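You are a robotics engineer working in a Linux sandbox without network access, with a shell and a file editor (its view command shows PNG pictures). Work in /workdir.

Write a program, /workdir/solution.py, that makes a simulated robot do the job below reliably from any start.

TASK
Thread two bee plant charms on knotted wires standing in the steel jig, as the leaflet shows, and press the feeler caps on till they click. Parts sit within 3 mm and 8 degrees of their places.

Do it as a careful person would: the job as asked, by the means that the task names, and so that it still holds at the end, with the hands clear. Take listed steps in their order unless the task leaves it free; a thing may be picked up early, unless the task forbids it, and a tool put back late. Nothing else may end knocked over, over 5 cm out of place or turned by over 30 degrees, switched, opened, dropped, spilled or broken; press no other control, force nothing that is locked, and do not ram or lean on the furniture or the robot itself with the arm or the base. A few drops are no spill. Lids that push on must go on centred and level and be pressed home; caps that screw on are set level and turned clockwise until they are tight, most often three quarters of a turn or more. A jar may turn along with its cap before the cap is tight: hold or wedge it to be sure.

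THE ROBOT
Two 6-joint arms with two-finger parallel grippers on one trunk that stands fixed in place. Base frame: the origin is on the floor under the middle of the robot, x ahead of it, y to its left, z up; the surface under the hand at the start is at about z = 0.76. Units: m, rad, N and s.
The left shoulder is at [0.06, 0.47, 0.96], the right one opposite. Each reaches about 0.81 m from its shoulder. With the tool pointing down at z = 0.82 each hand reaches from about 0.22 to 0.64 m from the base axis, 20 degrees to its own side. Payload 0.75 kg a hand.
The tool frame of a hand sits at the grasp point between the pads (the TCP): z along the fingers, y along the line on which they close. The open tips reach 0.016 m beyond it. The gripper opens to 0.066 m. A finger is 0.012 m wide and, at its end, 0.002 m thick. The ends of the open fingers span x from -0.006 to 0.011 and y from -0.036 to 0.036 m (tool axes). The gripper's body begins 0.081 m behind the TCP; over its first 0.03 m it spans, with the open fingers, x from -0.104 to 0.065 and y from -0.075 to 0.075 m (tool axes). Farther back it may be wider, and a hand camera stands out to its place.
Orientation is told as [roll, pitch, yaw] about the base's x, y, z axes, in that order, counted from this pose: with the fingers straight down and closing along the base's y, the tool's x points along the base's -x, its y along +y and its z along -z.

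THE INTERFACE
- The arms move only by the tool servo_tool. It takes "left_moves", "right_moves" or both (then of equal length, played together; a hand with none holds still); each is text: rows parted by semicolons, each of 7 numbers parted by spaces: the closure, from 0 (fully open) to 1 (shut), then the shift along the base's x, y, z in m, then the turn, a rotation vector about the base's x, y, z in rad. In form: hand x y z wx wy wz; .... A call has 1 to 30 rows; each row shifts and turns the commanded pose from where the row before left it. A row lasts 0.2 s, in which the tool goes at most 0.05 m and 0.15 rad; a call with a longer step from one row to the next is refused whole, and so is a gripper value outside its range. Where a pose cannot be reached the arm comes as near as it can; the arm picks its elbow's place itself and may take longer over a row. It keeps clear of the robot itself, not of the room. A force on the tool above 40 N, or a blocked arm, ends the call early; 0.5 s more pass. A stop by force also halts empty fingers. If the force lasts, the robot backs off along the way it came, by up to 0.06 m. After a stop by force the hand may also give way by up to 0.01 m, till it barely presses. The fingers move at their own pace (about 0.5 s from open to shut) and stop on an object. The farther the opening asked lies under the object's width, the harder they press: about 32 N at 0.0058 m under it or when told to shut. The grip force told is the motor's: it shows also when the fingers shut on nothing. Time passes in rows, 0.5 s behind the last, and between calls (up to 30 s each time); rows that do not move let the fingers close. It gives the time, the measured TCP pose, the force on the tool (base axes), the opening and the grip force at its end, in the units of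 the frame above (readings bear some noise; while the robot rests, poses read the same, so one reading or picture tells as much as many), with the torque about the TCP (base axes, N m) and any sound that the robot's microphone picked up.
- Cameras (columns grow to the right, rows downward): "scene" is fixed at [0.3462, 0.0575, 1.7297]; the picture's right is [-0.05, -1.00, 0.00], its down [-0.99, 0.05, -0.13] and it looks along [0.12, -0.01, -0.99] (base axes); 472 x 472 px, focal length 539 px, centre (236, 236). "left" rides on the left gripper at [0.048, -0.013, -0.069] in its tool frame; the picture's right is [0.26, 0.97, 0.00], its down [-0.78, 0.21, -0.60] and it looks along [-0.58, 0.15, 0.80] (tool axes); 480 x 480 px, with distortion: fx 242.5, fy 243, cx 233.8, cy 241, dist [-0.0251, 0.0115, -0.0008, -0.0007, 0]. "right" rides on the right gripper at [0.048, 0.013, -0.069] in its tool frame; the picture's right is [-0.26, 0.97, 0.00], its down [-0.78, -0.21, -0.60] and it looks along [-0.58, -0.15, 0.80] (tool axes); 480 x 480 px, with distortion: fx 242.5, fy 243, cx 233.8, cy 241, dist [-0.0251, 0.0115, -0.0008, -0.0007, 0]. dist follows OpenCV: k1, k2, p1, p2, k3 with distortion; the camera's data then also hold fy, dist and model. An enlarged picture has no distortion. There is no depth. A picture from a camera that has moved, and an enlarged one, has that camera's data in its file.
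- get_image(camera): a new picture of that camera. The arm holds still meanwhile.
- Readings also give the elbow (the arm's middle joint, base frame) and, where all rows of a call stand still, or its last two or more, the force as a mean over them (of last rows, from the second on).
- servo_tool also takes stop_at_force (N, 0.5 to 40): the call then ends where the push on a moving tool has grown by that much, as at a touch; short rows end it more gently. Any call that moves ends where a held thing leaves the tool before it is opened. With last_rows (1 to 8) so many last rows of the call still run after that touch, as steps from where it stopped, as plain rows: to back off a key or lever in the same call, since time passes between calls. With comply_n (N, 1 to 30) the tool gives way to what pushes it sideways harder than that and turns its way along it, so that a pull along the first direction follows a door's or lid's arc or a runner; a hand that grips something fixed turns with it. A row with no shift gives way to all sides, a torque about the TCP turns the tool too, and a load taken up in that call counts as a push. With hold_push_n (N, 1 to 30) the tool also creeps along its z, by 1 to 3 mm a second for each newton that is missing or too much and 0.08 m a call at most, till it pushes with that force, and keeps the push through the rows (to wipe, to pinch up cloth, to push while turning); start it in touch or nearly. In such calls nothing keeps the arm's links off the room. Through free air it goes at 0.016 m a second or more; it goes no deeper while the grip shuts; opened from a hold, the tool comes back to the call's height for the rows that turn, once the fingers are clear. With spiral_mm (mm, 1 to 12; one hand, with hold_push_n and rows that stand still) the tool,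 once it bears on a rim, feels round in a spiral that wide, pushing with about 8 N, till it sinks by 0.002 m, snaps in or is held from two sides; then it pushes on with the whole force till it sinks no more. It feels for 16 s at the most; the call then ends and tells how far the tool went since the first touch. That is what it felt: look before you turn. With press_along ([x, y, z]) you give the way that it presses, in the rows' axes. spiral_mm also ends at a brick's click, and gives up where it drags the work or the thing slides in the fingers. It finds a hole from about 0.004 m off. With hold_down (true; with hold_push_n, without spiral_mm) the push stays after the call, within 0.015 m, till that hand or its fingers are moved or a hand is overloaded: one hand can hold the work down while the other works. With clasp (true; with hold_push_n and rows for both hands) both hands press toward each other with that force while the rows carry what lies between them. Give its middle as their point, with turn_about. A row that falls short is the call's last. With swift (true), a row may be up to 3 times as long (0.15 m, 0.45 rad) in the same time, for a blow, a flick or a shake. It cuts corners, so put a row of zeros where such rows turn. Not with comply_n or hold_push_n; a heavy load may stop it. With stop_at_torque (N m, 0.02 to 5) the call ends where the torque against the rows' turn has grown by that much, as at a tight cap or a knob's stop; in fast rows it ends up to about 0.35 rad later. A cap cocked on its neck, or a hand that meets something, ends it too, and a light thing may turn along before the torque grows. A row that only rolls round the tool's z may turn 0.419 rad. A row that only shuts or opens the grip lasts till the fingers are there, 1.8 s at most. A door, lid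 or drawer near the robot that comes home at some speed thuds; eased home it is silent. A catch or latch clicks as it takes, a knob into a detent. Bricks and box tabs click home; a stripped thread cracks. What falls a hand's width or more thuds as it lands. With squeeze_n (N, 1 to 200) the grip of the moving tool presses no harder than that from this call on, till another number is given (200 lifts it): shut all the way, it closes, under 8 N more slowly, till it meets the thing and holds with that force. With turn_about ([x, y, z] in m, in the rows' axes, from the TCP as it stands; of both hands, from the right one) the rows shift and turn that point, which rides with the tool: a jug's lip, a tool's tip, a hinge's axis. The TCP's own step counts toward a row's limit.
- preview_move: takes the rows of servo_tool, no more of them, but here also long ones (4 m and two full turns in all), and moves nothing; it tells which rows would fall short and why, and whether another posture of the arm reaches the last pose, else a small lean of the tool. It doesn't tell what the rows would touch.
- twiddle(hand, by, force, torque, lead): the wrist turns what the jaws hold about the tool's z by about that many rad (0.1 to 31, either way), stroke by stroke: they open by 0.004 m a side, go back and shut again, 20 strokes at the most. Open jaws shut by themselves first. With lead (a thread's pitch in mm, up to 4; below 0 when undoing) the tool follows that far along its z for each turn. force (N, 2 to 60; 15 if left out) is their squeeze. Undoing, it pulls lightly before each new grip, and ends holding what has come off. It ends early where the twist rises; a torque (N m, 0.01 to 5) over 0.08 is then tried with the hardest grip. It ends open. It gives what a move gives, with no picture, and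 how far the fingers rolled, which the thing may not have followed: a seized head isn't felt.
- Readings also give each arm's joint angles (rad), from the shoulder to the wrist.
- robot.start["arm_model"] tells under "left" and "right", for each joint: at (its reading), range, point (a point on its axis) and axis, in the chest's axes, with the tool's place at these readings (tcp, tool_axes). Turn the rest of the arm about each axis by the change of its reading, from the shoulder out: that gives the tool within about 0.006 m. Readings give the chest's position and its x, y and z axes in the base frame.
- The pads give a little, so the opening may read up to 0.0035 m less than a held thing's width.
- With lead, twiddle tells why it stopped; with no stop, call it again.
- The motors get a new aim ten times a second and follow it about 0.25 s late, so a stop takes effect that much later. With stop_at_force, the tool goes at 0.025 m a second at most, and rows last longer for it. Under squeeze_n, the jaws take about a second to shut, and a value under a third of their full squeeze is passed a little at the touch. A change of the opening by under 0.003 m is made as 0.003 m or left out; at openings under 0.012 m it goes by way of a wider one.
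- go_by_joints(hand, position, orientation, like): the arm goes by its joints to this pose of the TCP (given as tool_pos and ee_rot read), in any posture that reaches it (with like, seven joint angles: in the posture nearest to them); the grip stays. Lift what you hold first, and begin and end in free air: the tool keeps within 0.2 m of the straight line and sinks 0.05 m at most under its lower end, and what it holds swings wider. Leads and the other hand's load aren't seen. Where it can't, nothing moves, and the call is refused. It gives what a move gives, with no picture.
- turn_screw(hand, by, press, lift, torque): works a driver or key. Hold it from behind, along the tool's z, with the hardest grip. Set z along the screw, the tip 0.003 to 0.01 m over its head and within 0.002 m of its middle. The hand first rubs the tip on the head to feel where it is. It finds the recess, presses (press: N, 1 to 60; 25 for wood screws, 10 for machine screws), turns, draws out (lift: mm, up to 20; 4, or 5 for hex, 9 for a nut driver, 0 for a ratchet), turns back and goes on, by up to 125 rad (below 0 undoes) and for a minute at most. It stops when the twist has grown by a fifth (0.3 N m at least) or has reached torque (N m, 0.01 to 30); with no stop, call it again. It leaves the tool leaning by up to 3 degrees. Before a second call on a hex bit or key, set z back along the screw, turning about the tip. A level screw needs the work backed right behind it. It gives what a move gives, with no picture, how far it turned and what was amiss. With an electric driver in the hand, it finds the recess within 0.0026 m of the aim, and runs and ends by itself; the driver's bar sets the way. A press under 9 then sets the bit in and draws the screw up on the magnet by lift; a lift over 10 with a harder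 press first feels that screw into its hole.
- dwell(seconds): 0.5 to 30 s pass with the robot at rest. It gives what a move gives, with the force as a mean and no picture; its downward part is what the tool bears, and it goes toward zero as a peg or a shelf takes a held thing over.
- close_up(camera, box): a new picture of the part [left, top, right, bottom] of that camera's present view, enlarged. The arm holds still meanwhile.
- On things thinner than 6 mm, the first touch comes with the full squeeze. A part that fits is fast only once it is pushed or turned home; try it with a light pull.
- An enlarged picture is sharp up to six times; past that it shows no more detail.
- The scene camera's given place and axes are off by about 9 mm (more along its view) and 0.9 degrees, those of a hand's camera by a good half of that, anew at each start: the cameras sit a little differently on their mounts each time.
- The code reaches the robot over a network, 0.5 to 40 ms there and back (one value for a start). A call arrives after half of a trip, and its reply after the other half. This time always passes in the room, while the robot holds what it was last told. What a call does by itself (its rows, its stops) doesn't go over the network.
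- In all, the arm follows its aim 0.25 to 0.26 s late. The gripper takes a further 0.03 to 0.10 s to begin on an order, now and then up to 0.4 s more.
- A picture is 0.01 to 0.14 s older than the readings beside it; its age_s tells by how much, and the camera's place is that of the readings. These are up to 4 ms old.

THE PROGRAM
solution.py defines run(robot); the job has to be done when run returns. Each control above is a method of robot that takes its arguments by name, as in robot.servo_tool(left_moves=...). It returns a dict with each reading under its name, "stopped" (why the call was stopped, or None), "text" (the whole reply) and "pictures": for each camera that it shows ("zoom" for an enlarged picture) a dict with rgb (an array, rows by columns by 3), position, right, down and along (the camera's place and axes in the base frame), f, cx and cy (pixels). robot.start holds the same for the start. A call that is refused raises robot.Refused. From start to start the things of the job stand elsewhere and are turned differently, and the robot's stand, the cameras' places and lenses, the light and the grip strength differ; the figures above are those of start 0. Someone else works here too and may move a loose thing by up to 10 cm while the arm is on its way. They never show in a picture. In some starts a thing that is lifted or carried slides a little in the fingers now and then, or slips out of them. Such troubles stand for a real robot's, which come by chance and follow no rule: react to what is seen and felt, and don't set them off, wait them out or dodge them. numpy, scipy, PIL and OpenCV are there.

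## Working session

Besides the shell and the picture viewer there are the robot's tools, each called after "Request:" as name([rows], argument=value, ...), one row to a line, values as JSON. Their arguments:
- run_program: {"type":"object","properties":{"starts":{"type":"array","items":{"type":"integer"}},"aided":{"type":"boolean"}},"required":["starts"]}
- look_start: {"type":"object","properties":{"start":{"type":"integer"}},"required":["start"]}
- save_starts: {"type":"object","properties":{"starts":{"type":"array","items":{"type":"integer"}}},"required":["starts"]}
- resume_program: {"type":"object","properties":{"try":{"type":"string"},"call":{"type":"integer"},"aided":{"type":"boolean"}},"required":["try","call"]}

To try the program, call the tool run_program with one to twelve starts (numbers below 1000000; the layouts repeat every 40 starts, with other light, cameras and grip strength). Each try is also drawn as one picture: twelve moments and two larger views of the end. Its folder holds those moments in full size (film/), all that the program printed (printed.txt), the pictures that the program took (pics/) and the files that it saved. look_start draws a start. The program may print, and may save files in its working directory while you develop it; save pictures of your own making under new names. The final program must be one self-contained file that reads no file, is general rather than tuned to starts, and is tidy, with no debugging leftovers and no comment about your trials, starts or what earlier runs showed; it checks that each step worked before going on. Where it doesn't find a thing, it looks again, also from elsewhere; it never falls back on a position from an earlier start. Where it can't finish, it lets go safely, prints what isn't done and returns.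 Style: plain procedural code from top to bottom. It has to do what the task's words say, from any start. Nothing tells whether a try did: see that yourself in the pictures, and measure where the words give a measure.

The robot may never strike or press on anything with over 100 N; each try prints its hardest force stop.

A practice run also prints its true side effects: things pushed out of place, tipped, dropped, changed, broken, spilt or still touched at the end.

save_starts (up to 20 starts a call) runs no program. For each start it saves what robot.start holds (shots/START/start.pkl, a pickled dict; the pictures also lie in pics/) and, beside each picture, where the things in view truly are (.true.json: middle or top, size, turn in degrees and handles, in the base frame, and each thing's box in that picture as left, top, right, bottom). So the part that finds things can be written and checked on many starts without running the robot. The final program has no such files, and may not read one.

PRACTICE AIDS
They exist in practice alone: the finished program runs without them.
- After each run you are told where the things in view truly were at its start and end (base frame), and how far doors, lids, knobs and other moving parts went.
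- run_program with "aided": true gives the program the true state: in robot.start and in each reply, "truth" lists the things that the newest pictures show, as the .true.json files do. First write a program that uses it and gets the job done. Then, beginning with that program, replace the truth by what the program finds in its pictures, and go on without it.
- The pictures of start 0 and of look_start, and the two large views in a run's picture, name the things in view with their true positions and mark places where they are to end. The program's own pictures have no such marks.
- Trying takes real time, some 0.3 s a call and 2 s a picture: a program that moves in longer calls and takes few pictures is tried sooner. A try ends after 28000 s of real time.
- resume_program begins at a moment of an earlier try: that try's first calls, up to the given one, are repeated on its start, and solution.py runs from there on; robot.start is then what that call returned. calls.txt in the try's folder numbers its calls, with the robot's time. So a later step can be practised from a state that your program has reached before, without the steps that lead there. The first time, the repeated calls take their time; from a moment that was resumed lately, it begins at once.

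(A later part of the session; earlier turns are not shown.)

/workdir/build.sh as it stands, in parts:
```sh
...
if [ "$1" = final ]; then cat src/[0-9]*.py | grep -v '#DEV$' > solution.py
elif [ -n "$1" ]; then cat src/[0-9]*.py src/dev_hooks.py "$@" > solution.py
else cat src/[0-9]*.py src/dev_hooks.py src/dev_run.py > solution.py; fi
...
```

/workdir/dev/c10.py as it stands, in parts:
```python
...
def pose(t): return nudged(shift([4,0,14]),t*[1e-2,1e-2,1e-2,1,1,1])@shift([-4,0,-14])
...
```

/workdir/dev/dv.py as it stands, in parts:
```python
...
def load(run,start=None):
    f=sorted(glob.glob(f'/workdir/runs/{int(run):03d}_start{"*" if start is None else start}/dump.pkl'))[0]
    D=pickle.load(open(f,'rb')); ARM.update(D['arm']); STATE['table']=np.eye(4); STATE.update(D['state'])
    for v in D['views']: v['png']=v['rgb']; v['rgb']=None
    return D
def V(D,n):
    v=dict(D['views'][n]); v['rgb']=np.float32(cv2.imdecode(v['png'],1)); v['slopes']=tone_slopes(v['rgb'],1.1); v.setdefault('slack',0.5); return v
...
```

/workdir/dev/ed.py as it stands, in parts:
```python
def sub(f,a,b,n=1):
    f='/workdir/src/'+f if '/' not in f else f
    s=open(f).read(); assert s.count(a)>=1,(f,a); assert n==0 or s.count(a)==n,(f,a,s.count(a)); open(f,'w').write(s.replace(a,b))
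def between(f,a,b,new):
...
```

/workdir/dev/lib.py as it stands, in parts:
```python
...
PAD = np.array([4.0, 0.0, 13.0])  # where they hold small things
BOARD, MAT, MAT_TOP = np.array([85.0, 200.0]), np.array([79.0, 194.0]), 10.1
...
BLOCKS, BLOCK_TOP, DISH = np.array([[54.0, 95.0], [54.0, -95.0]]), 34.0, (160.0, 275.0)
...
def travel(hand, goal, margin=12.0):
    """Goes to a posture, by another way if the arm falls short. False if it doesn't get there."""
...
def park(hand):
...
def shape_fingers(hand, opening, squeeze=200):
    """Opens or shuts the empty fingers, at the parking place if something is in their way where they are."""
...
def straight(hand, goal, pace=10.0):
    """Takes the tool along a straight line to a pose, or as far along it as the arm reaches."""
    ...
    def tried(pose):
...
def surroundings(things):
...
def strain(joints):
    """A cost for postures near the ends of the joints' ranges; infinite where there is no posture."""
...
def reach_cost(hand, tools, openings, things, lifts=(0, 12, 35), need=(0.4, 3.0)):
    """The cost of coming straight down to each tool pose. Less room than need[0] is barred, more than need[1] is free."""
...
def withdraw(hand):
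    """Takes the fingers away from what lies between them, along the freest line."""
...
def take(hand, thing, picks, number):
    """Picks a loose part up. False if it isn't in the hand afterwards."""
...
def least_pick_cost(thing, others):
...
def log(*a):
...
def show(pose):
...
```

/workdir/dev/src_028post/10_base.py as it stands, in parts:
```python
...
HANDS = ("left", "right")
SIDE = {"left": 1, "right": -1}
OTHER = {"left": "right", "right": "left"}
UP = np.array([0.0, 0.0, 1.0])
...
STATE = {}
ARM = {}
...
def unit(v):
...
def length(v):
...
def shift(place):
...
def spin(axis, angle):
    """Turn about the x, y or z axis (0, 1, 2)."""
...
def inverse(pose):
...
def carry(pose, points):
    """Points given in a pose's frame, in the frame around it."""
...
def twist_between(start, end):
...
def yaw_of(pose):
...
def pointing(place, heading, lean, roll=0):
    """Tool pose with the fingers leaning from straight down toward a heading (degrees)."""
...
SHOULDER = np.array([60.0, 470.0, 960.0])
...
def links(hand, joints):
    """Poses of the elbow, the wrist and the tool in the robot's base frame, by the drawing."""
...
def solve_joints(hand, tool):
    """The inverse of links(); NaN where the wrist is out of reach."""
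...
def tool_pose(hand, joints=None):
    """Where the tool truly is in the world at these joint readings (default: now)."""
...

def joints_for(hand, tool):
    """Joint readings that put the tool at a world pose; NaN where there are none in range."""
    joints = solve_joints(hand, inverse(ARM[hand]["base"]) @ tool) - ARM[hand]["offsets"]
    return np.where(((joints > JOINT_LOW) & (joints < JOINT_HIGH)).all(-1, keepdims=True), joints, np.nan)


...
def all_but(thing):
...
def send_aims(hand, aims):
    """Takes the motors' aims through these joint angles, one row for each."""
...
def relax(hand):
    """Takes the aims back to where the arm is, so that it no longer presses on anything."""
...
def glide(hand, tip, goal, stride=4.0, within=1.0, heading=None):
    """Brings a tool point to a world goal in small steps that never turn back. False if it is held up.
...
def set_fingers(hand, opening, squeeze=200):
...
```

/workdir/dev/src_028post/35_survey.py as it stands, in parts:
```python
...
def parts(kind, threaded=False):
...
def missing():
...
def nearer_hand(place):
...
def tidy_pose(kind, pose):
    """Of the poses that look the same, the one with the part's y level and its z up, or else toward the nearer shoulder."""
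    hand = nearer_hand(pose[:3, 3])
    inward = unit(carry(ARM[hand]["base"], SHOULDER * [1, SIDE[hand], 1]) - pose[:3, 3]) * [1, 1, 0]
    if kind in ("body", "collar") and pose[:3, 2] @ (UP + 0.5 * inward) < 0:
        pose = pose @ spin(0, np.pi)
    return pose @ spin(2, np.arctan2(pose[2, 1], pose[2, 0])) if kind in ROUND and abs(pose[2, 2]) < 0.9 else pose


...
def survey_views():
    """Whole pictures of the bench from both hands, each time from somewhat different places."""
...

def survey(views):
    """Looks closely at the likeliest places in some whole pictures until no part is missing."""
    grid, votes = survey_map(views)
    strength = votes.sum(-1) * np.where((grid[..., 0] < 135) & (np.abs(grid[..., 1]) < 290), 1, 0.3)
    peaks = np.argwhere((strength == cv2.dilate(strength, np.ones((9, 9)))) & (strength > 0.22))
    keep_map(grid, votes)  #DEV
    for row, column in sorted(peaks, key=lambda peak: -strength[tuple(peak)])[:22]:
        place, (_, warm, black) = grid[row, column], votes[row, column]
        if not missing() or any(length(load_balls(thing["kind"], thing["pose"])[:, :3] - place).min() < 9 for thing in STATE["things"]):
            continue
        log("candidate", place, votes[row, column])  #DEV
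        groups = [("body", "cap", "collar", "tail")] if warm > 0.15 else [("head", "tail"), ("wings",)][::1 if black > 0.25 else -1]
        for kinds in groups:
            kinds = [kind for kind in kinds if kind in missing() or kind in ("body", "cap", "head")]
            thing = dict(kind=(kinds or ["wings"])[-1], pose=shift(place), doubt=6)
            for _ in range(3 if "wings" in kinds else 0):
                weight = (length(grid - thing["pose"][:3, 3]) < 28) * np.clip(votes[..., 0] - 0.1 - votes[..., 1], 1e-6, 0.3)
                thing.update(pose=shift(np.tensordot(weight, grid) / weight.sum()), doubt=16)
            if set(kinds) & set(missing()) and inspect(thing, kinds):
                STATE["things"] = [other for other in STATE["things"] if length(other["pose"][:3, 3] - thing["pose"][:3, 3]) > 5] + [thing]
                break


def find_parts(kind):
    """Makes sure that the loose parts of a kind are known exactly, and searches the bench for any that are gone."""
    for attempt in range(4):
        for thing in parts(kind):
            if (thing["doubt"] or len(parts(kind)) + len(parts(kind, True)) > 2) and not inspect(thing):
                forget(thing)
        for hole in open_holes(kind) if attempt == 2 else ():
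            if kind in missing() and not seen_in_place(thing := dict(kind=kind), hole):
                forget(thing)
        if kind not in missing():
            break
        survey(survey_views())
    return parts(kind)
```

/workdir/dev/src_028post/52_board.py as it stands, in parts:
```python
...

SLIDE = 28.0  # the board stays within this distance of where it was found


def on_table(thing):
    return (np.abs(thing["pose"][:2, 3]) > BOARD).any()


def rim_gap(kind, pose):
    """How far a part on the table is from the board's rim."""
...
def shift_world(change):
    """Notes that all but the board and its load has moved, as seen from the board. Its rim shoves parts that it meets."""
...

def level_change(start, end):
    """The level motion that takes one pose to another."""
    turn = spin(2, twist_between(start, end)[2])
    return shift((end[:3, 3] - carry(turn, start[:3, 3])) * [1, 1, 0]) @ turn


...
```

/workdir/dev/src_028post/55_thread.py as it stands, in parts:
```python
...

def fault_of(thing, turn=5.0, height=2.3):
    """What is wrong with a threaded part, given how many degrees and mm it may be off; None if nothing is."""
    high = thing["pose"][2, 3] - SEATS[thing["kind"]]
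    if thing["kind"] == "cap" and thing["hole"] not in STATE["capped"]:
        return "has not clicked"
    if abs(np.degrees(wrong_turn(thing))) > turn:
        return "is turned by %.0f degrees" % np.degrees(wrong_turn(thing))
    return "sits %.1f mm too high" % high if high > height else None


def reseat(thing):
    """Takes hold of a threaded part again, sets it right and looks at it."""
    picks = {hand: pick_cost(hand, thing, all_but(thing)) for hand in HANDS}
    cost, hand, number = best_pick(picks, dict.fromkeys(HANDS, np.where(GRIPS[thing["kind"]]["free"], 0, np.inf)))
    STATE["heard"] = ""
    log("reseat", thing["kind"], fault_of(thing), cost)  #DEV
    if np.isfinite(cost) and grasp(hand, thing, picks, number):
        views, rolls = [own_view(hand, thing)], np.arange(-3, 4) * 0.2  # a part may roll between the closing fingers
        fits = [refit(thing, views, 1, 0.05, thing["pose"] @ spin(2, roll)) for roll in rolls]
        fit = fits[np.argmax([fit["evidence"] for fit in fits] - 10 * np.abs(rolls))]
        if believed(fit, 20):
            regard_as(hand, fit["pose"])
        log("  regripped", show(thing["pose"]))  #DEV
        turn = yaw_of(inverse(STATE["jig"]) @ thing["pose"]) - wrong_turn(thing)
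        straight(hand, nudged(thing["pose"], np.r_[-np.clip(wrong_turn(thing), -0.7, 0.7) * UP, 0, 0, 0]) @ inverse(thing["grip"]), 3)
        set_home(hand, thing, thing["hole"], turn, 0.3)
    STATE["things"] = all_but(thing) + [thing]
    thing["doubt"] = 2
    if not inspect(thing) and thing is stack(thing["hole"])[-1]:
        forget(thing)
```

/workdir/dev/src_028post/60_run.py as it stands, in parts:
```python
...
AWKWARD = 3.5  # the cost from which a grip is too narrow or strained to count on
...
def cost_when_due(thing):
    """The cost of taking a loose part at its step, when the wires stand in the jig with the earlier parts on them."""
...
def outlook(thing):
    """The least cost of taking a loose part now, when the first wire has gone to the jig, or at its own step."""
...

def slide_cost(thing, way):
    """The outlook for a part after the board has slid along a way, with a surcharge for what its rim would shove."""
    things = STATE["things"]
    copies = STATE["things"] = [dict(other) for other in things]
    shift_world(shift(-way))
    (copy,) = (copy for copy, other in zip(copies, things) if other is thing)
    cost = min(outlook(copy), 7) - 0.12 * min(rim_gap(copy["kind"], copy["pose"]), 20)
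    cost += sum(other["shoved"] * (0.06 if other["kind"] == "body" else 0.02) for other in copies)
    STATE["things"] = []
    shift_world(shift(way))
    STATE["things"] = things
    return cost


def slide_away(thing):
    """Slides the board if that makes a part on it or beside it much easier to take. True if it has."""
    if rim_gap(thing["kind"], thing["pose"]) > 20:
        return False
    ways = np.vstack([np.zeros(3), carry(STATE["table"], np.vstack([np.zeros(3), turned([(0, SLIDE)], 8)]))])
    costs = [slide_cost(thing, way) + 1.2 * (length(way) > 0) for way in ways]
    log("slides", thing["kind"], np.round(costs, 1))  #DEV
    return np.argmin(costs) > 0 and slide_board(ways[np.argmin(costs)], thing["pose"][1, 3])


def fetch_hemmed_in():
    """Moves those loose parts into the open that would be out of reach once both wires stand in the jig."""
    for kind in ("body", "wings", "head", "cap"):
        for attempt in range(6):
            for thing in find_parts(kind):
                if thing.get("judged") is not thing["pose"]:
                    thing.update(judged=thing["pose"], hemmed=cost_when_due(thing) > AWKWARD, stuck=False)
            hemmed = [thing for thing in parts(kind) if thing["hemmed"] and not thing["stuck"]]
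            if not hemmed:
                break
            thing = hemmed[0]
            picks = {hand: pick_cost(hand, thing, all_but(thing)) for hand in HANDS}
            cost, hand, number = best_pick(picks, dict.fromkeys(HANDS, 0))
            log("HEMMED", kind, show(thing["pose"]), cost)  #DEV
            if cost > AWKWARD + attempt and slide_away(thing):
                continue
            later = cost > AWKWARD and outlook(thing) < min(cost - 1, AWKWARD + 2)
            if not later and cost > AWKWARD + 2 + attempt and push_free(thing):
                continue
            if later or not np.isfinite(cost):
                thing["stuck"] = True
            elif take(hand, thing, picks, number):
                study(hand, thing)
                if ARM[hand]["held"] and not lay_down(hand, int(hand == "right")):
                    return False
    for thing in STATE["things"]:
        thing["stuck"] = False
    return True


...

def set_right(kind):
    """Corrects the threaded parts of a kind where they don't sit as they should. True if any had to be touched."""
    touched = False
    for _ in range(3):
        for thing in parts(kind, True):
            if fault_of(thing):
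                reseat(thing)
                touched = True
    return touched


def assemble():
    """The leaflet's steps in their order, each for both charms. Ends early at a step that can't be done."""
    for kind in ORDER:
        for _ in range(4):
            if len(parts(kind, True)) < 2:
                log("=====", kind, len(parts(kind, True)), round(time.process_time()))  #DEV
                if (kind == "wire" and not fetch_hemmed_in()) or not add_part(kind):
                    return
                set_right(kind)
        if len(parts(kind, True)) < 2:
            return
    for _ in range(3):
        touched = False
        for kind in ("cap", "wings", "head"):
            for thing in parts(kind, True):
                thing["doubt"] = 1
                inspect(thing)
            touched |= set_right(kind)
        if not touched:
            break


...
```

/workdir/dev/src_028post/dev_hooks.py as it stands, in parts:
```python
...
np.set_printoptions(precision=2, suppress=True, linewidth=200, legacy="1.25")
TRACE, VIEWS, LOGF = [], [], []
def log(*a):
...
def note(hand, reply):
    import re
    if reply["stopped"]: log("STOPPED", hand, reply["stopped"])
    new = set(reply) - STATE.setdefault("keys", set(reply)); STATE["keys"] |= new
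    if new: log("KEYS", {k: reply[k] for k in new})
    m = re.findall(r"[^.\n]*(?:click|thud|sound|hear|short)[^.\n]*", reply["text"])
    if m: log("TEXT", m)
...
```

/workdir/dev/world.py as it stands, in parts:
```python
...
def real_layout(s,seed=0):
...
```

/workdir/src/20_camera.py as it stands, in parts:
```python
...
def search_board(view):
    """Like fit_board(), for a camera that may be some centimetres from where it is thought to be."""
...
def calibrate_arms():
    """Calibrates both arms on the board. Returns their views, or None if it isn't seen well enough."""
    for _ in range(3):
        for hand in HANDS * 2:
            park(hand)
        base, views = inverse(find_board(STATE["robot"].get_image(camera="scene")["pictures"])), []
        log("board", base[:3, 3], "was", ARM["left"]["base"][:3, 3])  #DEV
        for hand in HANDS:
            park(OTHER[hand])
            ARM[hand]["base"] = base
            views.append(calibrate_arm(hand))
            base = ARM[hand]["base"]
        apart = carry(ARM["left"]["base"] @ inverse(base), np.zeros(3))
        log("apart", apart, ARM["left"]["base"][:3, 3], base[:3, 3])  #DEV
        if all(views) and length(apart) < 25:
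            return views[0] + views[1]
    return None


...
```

```bash
cd /workdir/dev; python - <<'E'
from ed import *
sub('20_camera.py','''        apart = carry(ARM["left"]["base"] @ inverse(base), np.zeros(3))
        log("apart", apart, ARM["left"]["base"][:3, 3], base[:3, 3])  #DEV
        if all(views) and length(apart) < 25:
''','''        log("shoulders", shoulder_of("left"), shoulder_of("right"))  #DEV
        if all(views) and abs(length(shoulder_of("left") - shoulder_of("right")) - 2 * SHOULDER[1]) < 15:
''')
sub('10_base.py','''def joints_for(hand, tool):''','''def shoulder_of(hand):
    return carry(ARM[hand]["base"], SHOULDER * [1, SIDE[hand], 1])


def joints_for(hand, tool):''')
sub('35_survey.py','''    hand = nearer_hand(pose[:3, 3])
    inward = unit(carry(ARM[hand]["base"], SHOULDER * [1, SIDE[hand], 1]) - pose[:3, 3]) * [1, 1, 0]
''','''    inward = unit(shoulder_of(nearer_hand(pose[:3, 3])) - pose[:3, 3]) * [1, 1, 0]
''')
between('52_board.py','SLIDE = 28.0','def on_table','''SLIDE = 34.0  # the board stays within this distance of where it was found


''')
between('52_board.py','def level_change',None,'''def note_slide(change):
    """Like shift_world(), and the loose parts have to be looked at again."""
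    shift_world(change)
    log("  board now", show(inverse(STATE["table"])), [(thing["kind"], thing["shoved"]) for thing in STATE["things"] if thing["shoved"]])  #DEV
    for thing in STATE["things"]:
        if "hole" not in thing:
            thing["doubt"] = max(thing["doubt"], 2 + 3 * on_table(thing) + 5 * (thing["shoved"] > 0))


def follow_board(views):
    """Notes how far the board has slid unawares, by some whole pictures, and returns them with their poses set right."""
    rows, misses, trust = [], [], 1
    for view in views:
        if fit := search_board(view):
            x, y = view["pose"][:2, 3]
            rows.append(fit[1][:, 2:5] @ [[1, 0, 0], [-y, 1, 0], [x, 0, 1]])
            misses.append(fit[1] @ twist_between(view["pose"], fit[0]))
    if len(rows) < 3:
        return views
    for slack in (60, 30, 15, 8, 5, 5):
        turn, x, y = motion = np.linalg.lstsq(np.vstack(np.multiply(rows, trust)), np.multiply(np.array(misses)[..., None], trust).ravel(), rcond=None)[0]
        trust = 1 / (1 + (length(misses - rows @ motion)[:, None, None] / slack) ** 2)
    log("  follow", round(np.degrees(turn), 2), round(x, 1), round(y, 1), length(misses - rows @ motion).round(1))  #DEV
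    change = shift([x, y, 0]) @ spin(2, turn)
    if length(motion * [BOARD[1], 1, 1]) < 2:
        return views
    note_slide(change)
    return [dict(view, pose=change @ view["pose"]) for view in views]


def block_of(hand):
    return np.r_[BLOCKS[HANDS.index(hand)], BLOCK_TOP - 10]


def block_grip(hand, way):
    """A hand's best hold on the block on its side for drawing the board along a way: cost and tool pose."""
    x, y, heading, lean, roll = (column.ravel() for column in np.meshgrid([-6, -3, 0], [-6, 0, 6], [0, 90, -90], np.arange(0, 61, 10), [0, 180]))
    tools = pointing(block_of(hand) + np.c_[x, y, 0 * x], heading, lean, roll) @ shift(-PAD)
    tools = tools[np.where(heading == 0, y == 0, x == 0)]
    costs = reach_cost(hand, tools, np.full(len(tools), 34), surroundings(STATE["things"]), (0, 12, 35), (1.5, 5))
    costs += strain(joints_for(hand, shift(way) @ tools))
    return costs.min(), tools[costs.argmin()]


def slides():
    """The ways along which each hand draws the board smoothly: toward its shoulder and away from it."""
    ways = [(hand, run * unit((block_of(hand) - shoulder_of(hand)) * [1, 1, 0])) for hand in HANDS for run in (-45, -32, -20, 20, 32, 45)]
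    return [(hand, way) for hand, way in ways if length(way - STATE["table"][:3, 3]) < SLIDE]


def drag(hand, way):
    """Draws what the fingers hold slowly along a way, with no more than a moderate force."""
    arm, goal = ARM[hand], tool_pose(hand)[:3, 3] + way
    for _ in range(25):
        left = goal - tool_pose(hand)[:3, 3]
        log("   drag", left, round(np.degrees(yaw_of(tool_pose(hand))), 1), STATE["reply"][hand + "_force"], STATE["reply"][hand + "_torque"], arm["opening"])  #DEV
        if left @ unit(way) < 2 or length(STATE["reply"][hand + "_force"]) > 32:
            break
        step = 4 * unit(unit(way) + np.clip(left[2] / 8, -0.5, 0.5) * UP)
        aim = solve_joints(hand, shift(step @ arm["base"][:3, :3]) @ links(hand, arm["aim"])[2])
        if np.isnan(aim).any() or not send_aims(hand, np.linspace(arm["aim"], aim, 5)[1:]):
            break
    relax(hand)


def slide_board(hand, way):
    """Slides the board along a way by one of its blocks and finds it anew. False if the hand doesn't get there."""
    cost, tool = block_grip(hand, way)
    log("SLIDE", way, hand, round(cost, 1), carry(tool, PAD), "tool z", tool[:3, 2], "x", tool[:3, 0])  #DEV
    park(OTHER[hand])
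    shape_fingers(hand, 34)
    if not travel(hand, joints_for(hand, shift(35 * UP) @ tool)):
        return False
    straight(hand, shift(18 * UP) @ tool)
    glide(hand, PAD, carry(tool, PAD), 4, 1.5, -UP)
    set_fingers(hand, 0)
    before = tool_pose(hand)
    log("  block", carry(before, PAD), ARM[hand]["opening"])  #DEV
    if 18 < ARM[hand]["opening"] < 25:
        drag(hand, way)
    turn = spin(2, twist_between(tool_pose(hand), before)[2])
    note_slide(shift((before[:3, 3] - carry(turn, tool_pose(hand)[:3, 3])) * [1, 1, 0]) @ turn)
    set_fingers(hand, 36)
    withdraw(hand)
    follow_board(survey_views())
    return True
''')
between('60_run.py','def slide_cost','def fetch_hemmed_in','''def slide_cost(thing, way):
    """The outlook for a part after the board has slid along a way, with a surcharge for what its rim would shove."""
    things = STATE["things"]
    copies = STATE["things"] = [dict(other) for other in things]
    shift_world(shift(-way))
    (copy,) = (copy for copy, other in zip(copies, things) if other is thing)
    cost = min(outlook(copy), 7) - 0.12 * min(rim_gap(copy["kind"], copy["pose"]), 20)
    cost += sum(other["shoved"] * dict(body=0.06, cap=0.12).get(other["kind"], 0.03) for other in copies)
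    STATE["things"] = []
    shift_world(shift(way))
    STATE["things"] = things
    return cost


def slide_away(thing):
    """Slides the board if that makes a part on it or beside it much easier to take. True if it has."""
    if rim_gap(thing["kind"], thing["pose"]) > 35:
        return False
    options = [(slide_cost(thing, way) + 0.3 * block_grip(hand, way)[0], hand, way) for hand, way in slides()]
    cost, hand, way = min(options, key=lambda option: option[0], default=(np.inf, None, None))
    log("slides", thing["kind"], [(round(option[0], 1), option[2][:2].round()) for option in options], round(slide_cost(thing, np.zeros(3)), 1))  #DEV
    return cost < slide_cost(thing, np.zeros(3)) - 1 and slide_board(hand, way)


''')
sub('35_survey.py','survey(survey_views())','survey(follow_board(survey_views()), tried)')
E
cd ..; ./build.sh; cd dev; cat > p6.py <<'E'
from world import *
import sys,time
for s in eval(sys.argv[1]):
    th=real_layout(s)
    for thing in th[6:]:
        c=cost_when_due(thing)
        if c<=AWKWARD: continue
        P=thing['pose']; t0=time.time()
        now=least_pick_cost(thing,all_but(thing))
        out='%2d %-5s %s tilt %3.0f yb %3.0f due %.1f now %.1f gap %.0f'%(s,thing['kind'],P[:3,3].round(),np.degrees(np.arccos(P[2,2])),-ARM['left']['base'][1,3],c,now,rim_gap(thing['kind'],P))
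        if now>AWKWARD:
            out+=' | %.1f |'%slide_cost(thing,np.zeros(3))
            for h,w in slides(): out+=' %s%s %.1f+%.1f'%(h[0],w[:2].round().astype(int),slide_cost(thing,w),block_grip(h,w)[0])
            out+=' (%.0fs)'%(time.time()-t0)
        print(out,flush=True)
E
(python p6.py "range(0,20,2)" > a.txt &  python p6.py "range(1,20,2)" > b.txt; wait); sort -n a.txt b.txt | sed 's/  */ /g'
```

```text
 0 wings [93. 49. 7.] tilt 108 yb 50 due inf now inf gap -4 | 7.5 | l[-27 18] -0.2+0.1 l[-17 11] 0.7+0.1 l[ 17 -11] 8.2+0.1 l[ 27 -18] 9.0+0.1 r[-24 -21] 0.4+0.5 r[-15 -13] 1.2+0.5 r[15 13] 8.2+1.0 r[24 21] 8.8+1.9 (11s)
 1 cap [ 94. 130. 6.] tilt 87 yb -50 due inf now inf gap -1 | 7.1 | l[-24 21] 4.4+0.5 l[-15 13] 2.3+0.5 l[ 15 -13] 9.5+1.0 l[ 24 -21] 10.9+1.9 r[-27 -18] 3.4+0.1 r[-17 -11] 2.1+0.1 r[17 11] 9.5+0.1 r[27 18] 11.3+0.1 (5s)
 2 wings [-94. -14. 5.] tilt 111 yb -50 due 4.5 now 4.5 gap 1 | 4.5 | l[-24 21] 9.4+0.5 l[-15 13] 7.8+0.5 l[ 15 -13] 2.5+1.0 l[ 24 -21] 2.7+1.9 r[-27 -18] 10.0+0.1 r[-17 -11] 6.4+0.1 r[17 11] 2.4+0.1 r[27 18] 2.7+0.1 (33s)
 4 head [104. 31. 6.] tilt 179 yb 50 due inf now 2.7 gap 13
 5 wings [68. 28. 16.] tilt 0 yb -50 due inf now 7.4 gap -28 | 10.3 | l[-24 21] 10.4+0.5 l[-15 13] 11.4+0.5 l[ 15 -13] 10.4+1.0 l[ 24 -21] 10.8+1.9 r[-27 -18] 5.9+0.1 r[-17 -11] 6.6+0.1 r[17 11] 12.1+0.1 r[27 18] 13.6+0.1 (6s)
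 6 wings [ 93. 133. 5.] tilt 90 yb -50 due inf now inf gap 0 | 7.0 | l[-24 21] 2.6+0.5 l[-15 13] 2.4+0.5 l[ 15 -13] 7.6+1.0 l[ 24 -21] 8.0+1.9 r[-27 -18] 2.8+0.1 r[-17 -11] 2.2+0.1 r[17 11] 7.6+0.1 r[27 18] 8.0+0.1 (11s)
 6 wings [-92. 26. 7.] tilt 110 yb -50 due inf now inf gap -4 | 7.5 | l[-24 21] 8.8+0.5 l[-15 13] 8.1+0.5 l[ 15 -13] 1.2+1.0 l[ 24 -21] 0.5+1.9 r[-27 -18] 9.0+0.1 r[-17 -11] 8.1+0.1 r[17 11] 1.0+0.1 r[27 18] 0.5+0.1 (27s)
 7 wings [ 95. -160. 6.] tilt 100 yb 50 due inf now inf gap -9 | 8.1 | l[-27 18] 9.6+0.1 l[-17 11] 8.4+0.1 l[ 17 -11] 8.8+0.1 l[ 27 -18] 9.1+0.1 r[-24 -21] 9.7+0.5 r[-15 -13] 8.5+0.5 r[15 13] 8.7+1.0 r[24 21] 9.1+1.9 (4s)
 8 body [98. 64. 7.] tilt 95 yb -50 due inf now inf gap 2 | 6.8 | l[-24 21] 2.3+0.5 l[-15 13] 5.0+0.5 l[ 15 -13] 8.1+1.0 l[ 24 -21] 8.8+1.9 r[-27 -18] 1.3+0.1 r[-17 -11] 0.8+0.1 r[17 11] 8.1+0.1 r[27 18] 8.8+0.1 (8s)
 9 cap [ 94. -148. 6.] tilt 81 yb 50 due inf now inf gap 4 | 6.6 | l[-27 18] -0.2+0.1 l[-17 11] 0.0+0.1 l[ 17 -11] 9.5+0.1 l[ 27 -18] 11.6+0.1 r[-24 -21] -0.2+0.5 r[-15 -13] 0.8+0.5 r[15 13] 8.8+1.0 r[24 21] 10.2+1.9 (7s)
 9 head [ 69. -15. 16.] tilt 1 yb 50 due inf now 2.1 gap -22
11 wings [ 76. -23. 15.] tilt 2 yb 50 due inf now 6.7 gap -19 | 9.1 | l[-27 18] 8.7+0.1 l[-17 11] 8.5+0.1 l[ 17 -11] 10.4+0.1 l[ 27 -18] 11.2+0.1 r[-24 -21] 8.7+0.5 r[-15 -13] 8.7+0.5 r[15 13] 10.4+1.0 r[24 21] 11.1+1.9 (6s)
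12 wings [78. 25. 15.] tilt 18 yb -50 due inf now inf gap -30 | 10.6 | l[-24 21] 10.4+0.5 l[-15 13] 9.7+0.5 l[ 15 -13] 10.9+1.0 l[ 24 -21] 11.3+1.9 r[-27 -18] 11.2+0.1 r[-17 -11] 10.8+0.1 r[17 11] 10.6+0.1 r[27 18] 10.6+0.1 (5s)
13 head [70. 3. 16.] tilt 0 yb -50 due inf now 1.3 gap -21
15 cap [ 75. -24. 16.] tilt 112 yb -50 due inf now 3.0 gap -16
16 wings [ 93. -39. 6.] tilt 110 yb -50 due inf now inf gap -1 | 7.2 | l[-24 21] 6.3+0.5 l[-15 13] 5.3+0.5 l[ 15 -13] 7.8+1.0 l[ 24 -21] 8.2+1.9 r[-27 -18] 6.3+0.1 r[-17 -11] 5.2+0.1 r[17 11] 8.9+0.1 r[27 18] 10.7+0.1 (5s)
18 cap [ 96. 130. 6.] tilt 83 yb -50 due inf now inf gap -5 | 7.6 | l[-24 21] 1.7+0.5 l[-15 13] 2.8+0.5 l[ 15 -13] 10.1+1.0 l[ 24 -21] 12.2+1.9 r[-27 -18] 1.6+0.1 r[-17 -11] 2.6+0.1 r[17 11] 10.2+0.1 r[27 18] 12.4+0.1 (6s)
```

```bash
cd /workdir/dev; python - <<'E'
from ed import *
sub('60_run.py','min(outlook(copy), 7)','min(outlook(copy), 10)')
sub('60_run.py','dict(body=0.06, cap=0.12)','dict(body=0.06, cap=0.08)')
sub('35_survey.py','''def survey(views):
    """Looks closely at the likeliest places in some whole pictures until no part is missing."""''','''def survey(views, tried):
    """Looks closely at the likeliest places in some whole pictures until no part is missing, but at none for a third time."""''')
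sub('35_survey.py','''        log("candidate", place, votes[row, column])  #DEV
''','''        if sum(length(place - earlier) < 6 for earlier in tried) > 1:
            continue
        tried.append(place)
        log("candidate", place, votes[row, column])  #DEV
''')
sub('35_survey.py','''    for attempt in range(4):
        for thing in parts(kind):''','''    tried = []
    for attempt in range(4):
        for thing in parts(kind):''')
sub('60_run.py','    survey(views)\n','    survey(views, [])\n')
sub('60_run.py','''def set_right(kind):
    """Corrects the threaded parts of a kind where they don't sit as they should. True if any had to be touched."""''','''def set_right(kind, turn):
    """Corrects the threaded parts of a kind that sit too high or are turned by over some degrees. True if any had to be touched."""''')
sub('60_run.py','''            if fault_of(thing):
                reseat(thing)''','''            if fault_of(thing, turn):
                reseat(thing)''')
sub('60_run.py','''                set_right(kind)
''','''                set_right(kind, 5)
''')
sub('60_run.py','touched |= set_right(kind)','touched |= set_right(kind, 6.5)')
sub('55_thread.py','def fault_of(thing, turn=5.0, height=2.3):','def fault_of(thing, turn, height=2.3):')
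sub('55_thread.py','fault_of(thing), cost)','fault_of(thing, 5), cost)')
sub('dev_hooks.py','''    if reply["stopped"]: log("STOPPED", hand, reply["stopped"])''','''    if reply["clock"] > CAP: raise RuntimeError("sim clock cap")
    if reply["stopped"]: log("STOPPED", hand, reply["stopped"])''')
sub('dev_hooks.py','TRACE, VIEWS, LOGF = [], [], []','TRACE, VIEWS, LOGF, CAP = [], [], [], 4000')
E
cd ..; ./build.sh; cd dev; (python p6.py "[5,7]" > a.txt &  python p6.py "[11,12,16]" > b.txt; wait); sort -n a.txt b.txt | sed 's/  */ /g'; python lint.py
```

```text
 5 wings [68. 28. 16.] tilt 0 yb -50 due inf now 7.4 gap -28 | 10.7 | l[-24 21] 9.3+0.5 l[-15 13] 10.8+0.5 l[ 15 -13] 11.0+1.0 l[ 24 -21] 11.5+1.9 r[-27 -18] 5.9+0.1 r[-17 -11] 6.6+0.1 r[17 11] 14.5+0.1 r[27 18] 15.5+0.1 (7s)
 7 wings [ 95. -160. 6.] tilt 100 yb 50 due inf now inf gap -9 | 11.1 | l[-27 18] 8.3+0.1 l[-17 11] 7.6+0.1 l[ 17 -11] 11.8+0.1 l[ 27 -18] 12.1+0.1 r[-24 -21] 8.4+0.5 r[-15 -13] 7.7+0.5 r[15 13] 11.7+1.0 r[24 21] 12.1+1.9 (4s)
11 wings [ 76. -23. 15.] tilt 2 yb 50 due inf now 6.7 gap -19 | 9.1 | l[-27 18] 7.4+0.1 l[-17 11] 7.7+0.1 l[ 17 -11] 11.5+0.1 l[ 27 -18] 13.5+0.1 r[-24 -21] 7.4+0.5 r[-15 -13] 8.0+0.5 r[15 13] 10.4+1.0 r[24 21] 11.3+1.9 (6s)
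12 wings [78. 25. 15.] tilt 18 yb -50 due inf now inf gap -30 | 13.6 | l[-24 21] 9.3+0.5 l[-15 13] 9.0+0.5 l[ 15 -13] 13.9+1.0 l[ 24 -21] 14.3+1.9 r[-27 -18] 14.2+0.1 r[-17 -11] 13.8+0.1 r[17 11] 13.6+0.1 r[27 18] 13.6+0.1 (5s)
16 wings [ 93. -39. 6.] tilt 110 yb -50 due inf now inf gap -1 | 10.2 | l[-24 21] 9.0+0.5 l[-15 13] 8.3+0.5 l[ 15 -13] 10.8+1.0 l[ 24 -21] 11.2+1.9 r[-27 -18] 8.9+0.1 r[-17 -11] 8.2+0.1 r[17 11] 11.5+0.1 r[27 18] 12.9+0.1 (5s)
unused ['make_grips', 'make_shape']
```

```bash
cd /workdir/dev; cat > c3.py <<'E'
from dv import *
import lib,sys
lib.log=lambda *a:print(*a)
D=load(28,sys.argv[1]); STATE['jig']=shift([10,0,0])
print([ (n,v['camera']) for n,v in enumerate(D['views']) if abs(v['f']-243)<8][:60])
ns=[n for n,v in enumerate(D['views']) if abs(v['f']-243)<8]
for h in HANDS: ARM[h].update(D['views'][17]['cal'][h])
STATE['things']=[]
for off in (np.eye(4), shift([12,-7,0])@spin(2,0.05), shift([-30,35,0])@spin(2,-0.1)):
  for sel in (ns[:15:2], ns[16:32:2]):
    vs=[]
    for n in sel:
        v=V(D,n); h=v['camera']; ARM[h].update(D['views'][17]['cal'][h]); v['pose']=off@tool_pose(h,v['arms'][h][0])@ARM[h]['mount']; vs.append(v)
    STATE['table']=off.copy(); t0=time.time()
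    follow_board(vs); print(time.time()-t0)
E
python c3.py 0; grep -h "slid \|provisional" ../runs/028_start0/log.txt
```

```text
[(0, 'left'), (1, 'left'), (2, 'left'), (3, 'left'), (4, 'left'), (5, 'left'), (6, 'left'), (7, 'left'), (8, 'right'), (9, 'right'), (10, 'right'), (11, 'right'), (12, 'right'), (13, 'right'), (14, 'right'), (15, 'right'), (41, 'left'), (42, 'left'), (43, 'left'), (44, 'left'), (45, 'right'), (46, 'right'), (47, 'right'), (48, 'right'), (51, 'left'), (52, 'left'), (53, 'left'), (54, 'left'), (55, 'left'), (56, 'left'), (57, 'left'), (58, 'left'), (59, 'right'), (60, 'right'), (61, 'right'), (62, 'right'), (63, 'right'), (64, 'right'), (65, 'right'), (66, 'right'), (71, 'left'), (72, 'left'), (73, 'left'), (74, 'left'), (75, 'right'), (76, 'right'), (77, 'right'), (78, 'right')]
  follow -0.02 -0.0 -0.0 [3.5 1.1 1.2 1.7 1.1 0.7 1.8 1.1]
1.6046040058135986
  follow -4.12 18.0 -5.3 [55.2 56.3 47.6 45.6  1.4  3.6  1.8  2.8]
  board now [-18.29   4.    -0.  ] yaw 4.1 tilt 0.0 []
1.6191198825836182
  follow -2.89 -11.5 7.6 [3.5 1.2 1.5 1.9 1.  0.9 2.1 1.1]
  board now [-0.13  0.01 -0.  ] yaw 0.0 tilt 0.0 []
1.642688512802124
  follow -6.99 7.4 2.6 [55.1 57.  47.5 46.6  1.5  4.2  2.4  3.4]
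  board now [-18.86   4.43  -0.  ] yaw 4.1 tilt 0.0 []
1.579972505569458
  follow 5.7 34.2 -32.1 [3.6 1.5 2.7 2.3 0.9 1.5 3.2 1.4]
  board now [-0.86  0.25 -0.  ] yaw 0.0 tilt 0.0 []
1.5495805740356445
  follow 1.61 48.7 -39.3 [55.5 56.1 47.9 45.2  1.2  3.2  1.5  2.6]
  board now [-18.08   3.86  -0.  ] yaw 4.1 tilt 0.0 []
1.4635672569274902
 488.8 v51   provisional [-11.4   0.7  -0. ] yaw 6.9 tilt 0.0
 584.1 v67   slid [-18.51   3.97  -0.  ] yaw 4.0 tilt 0.0 []
```

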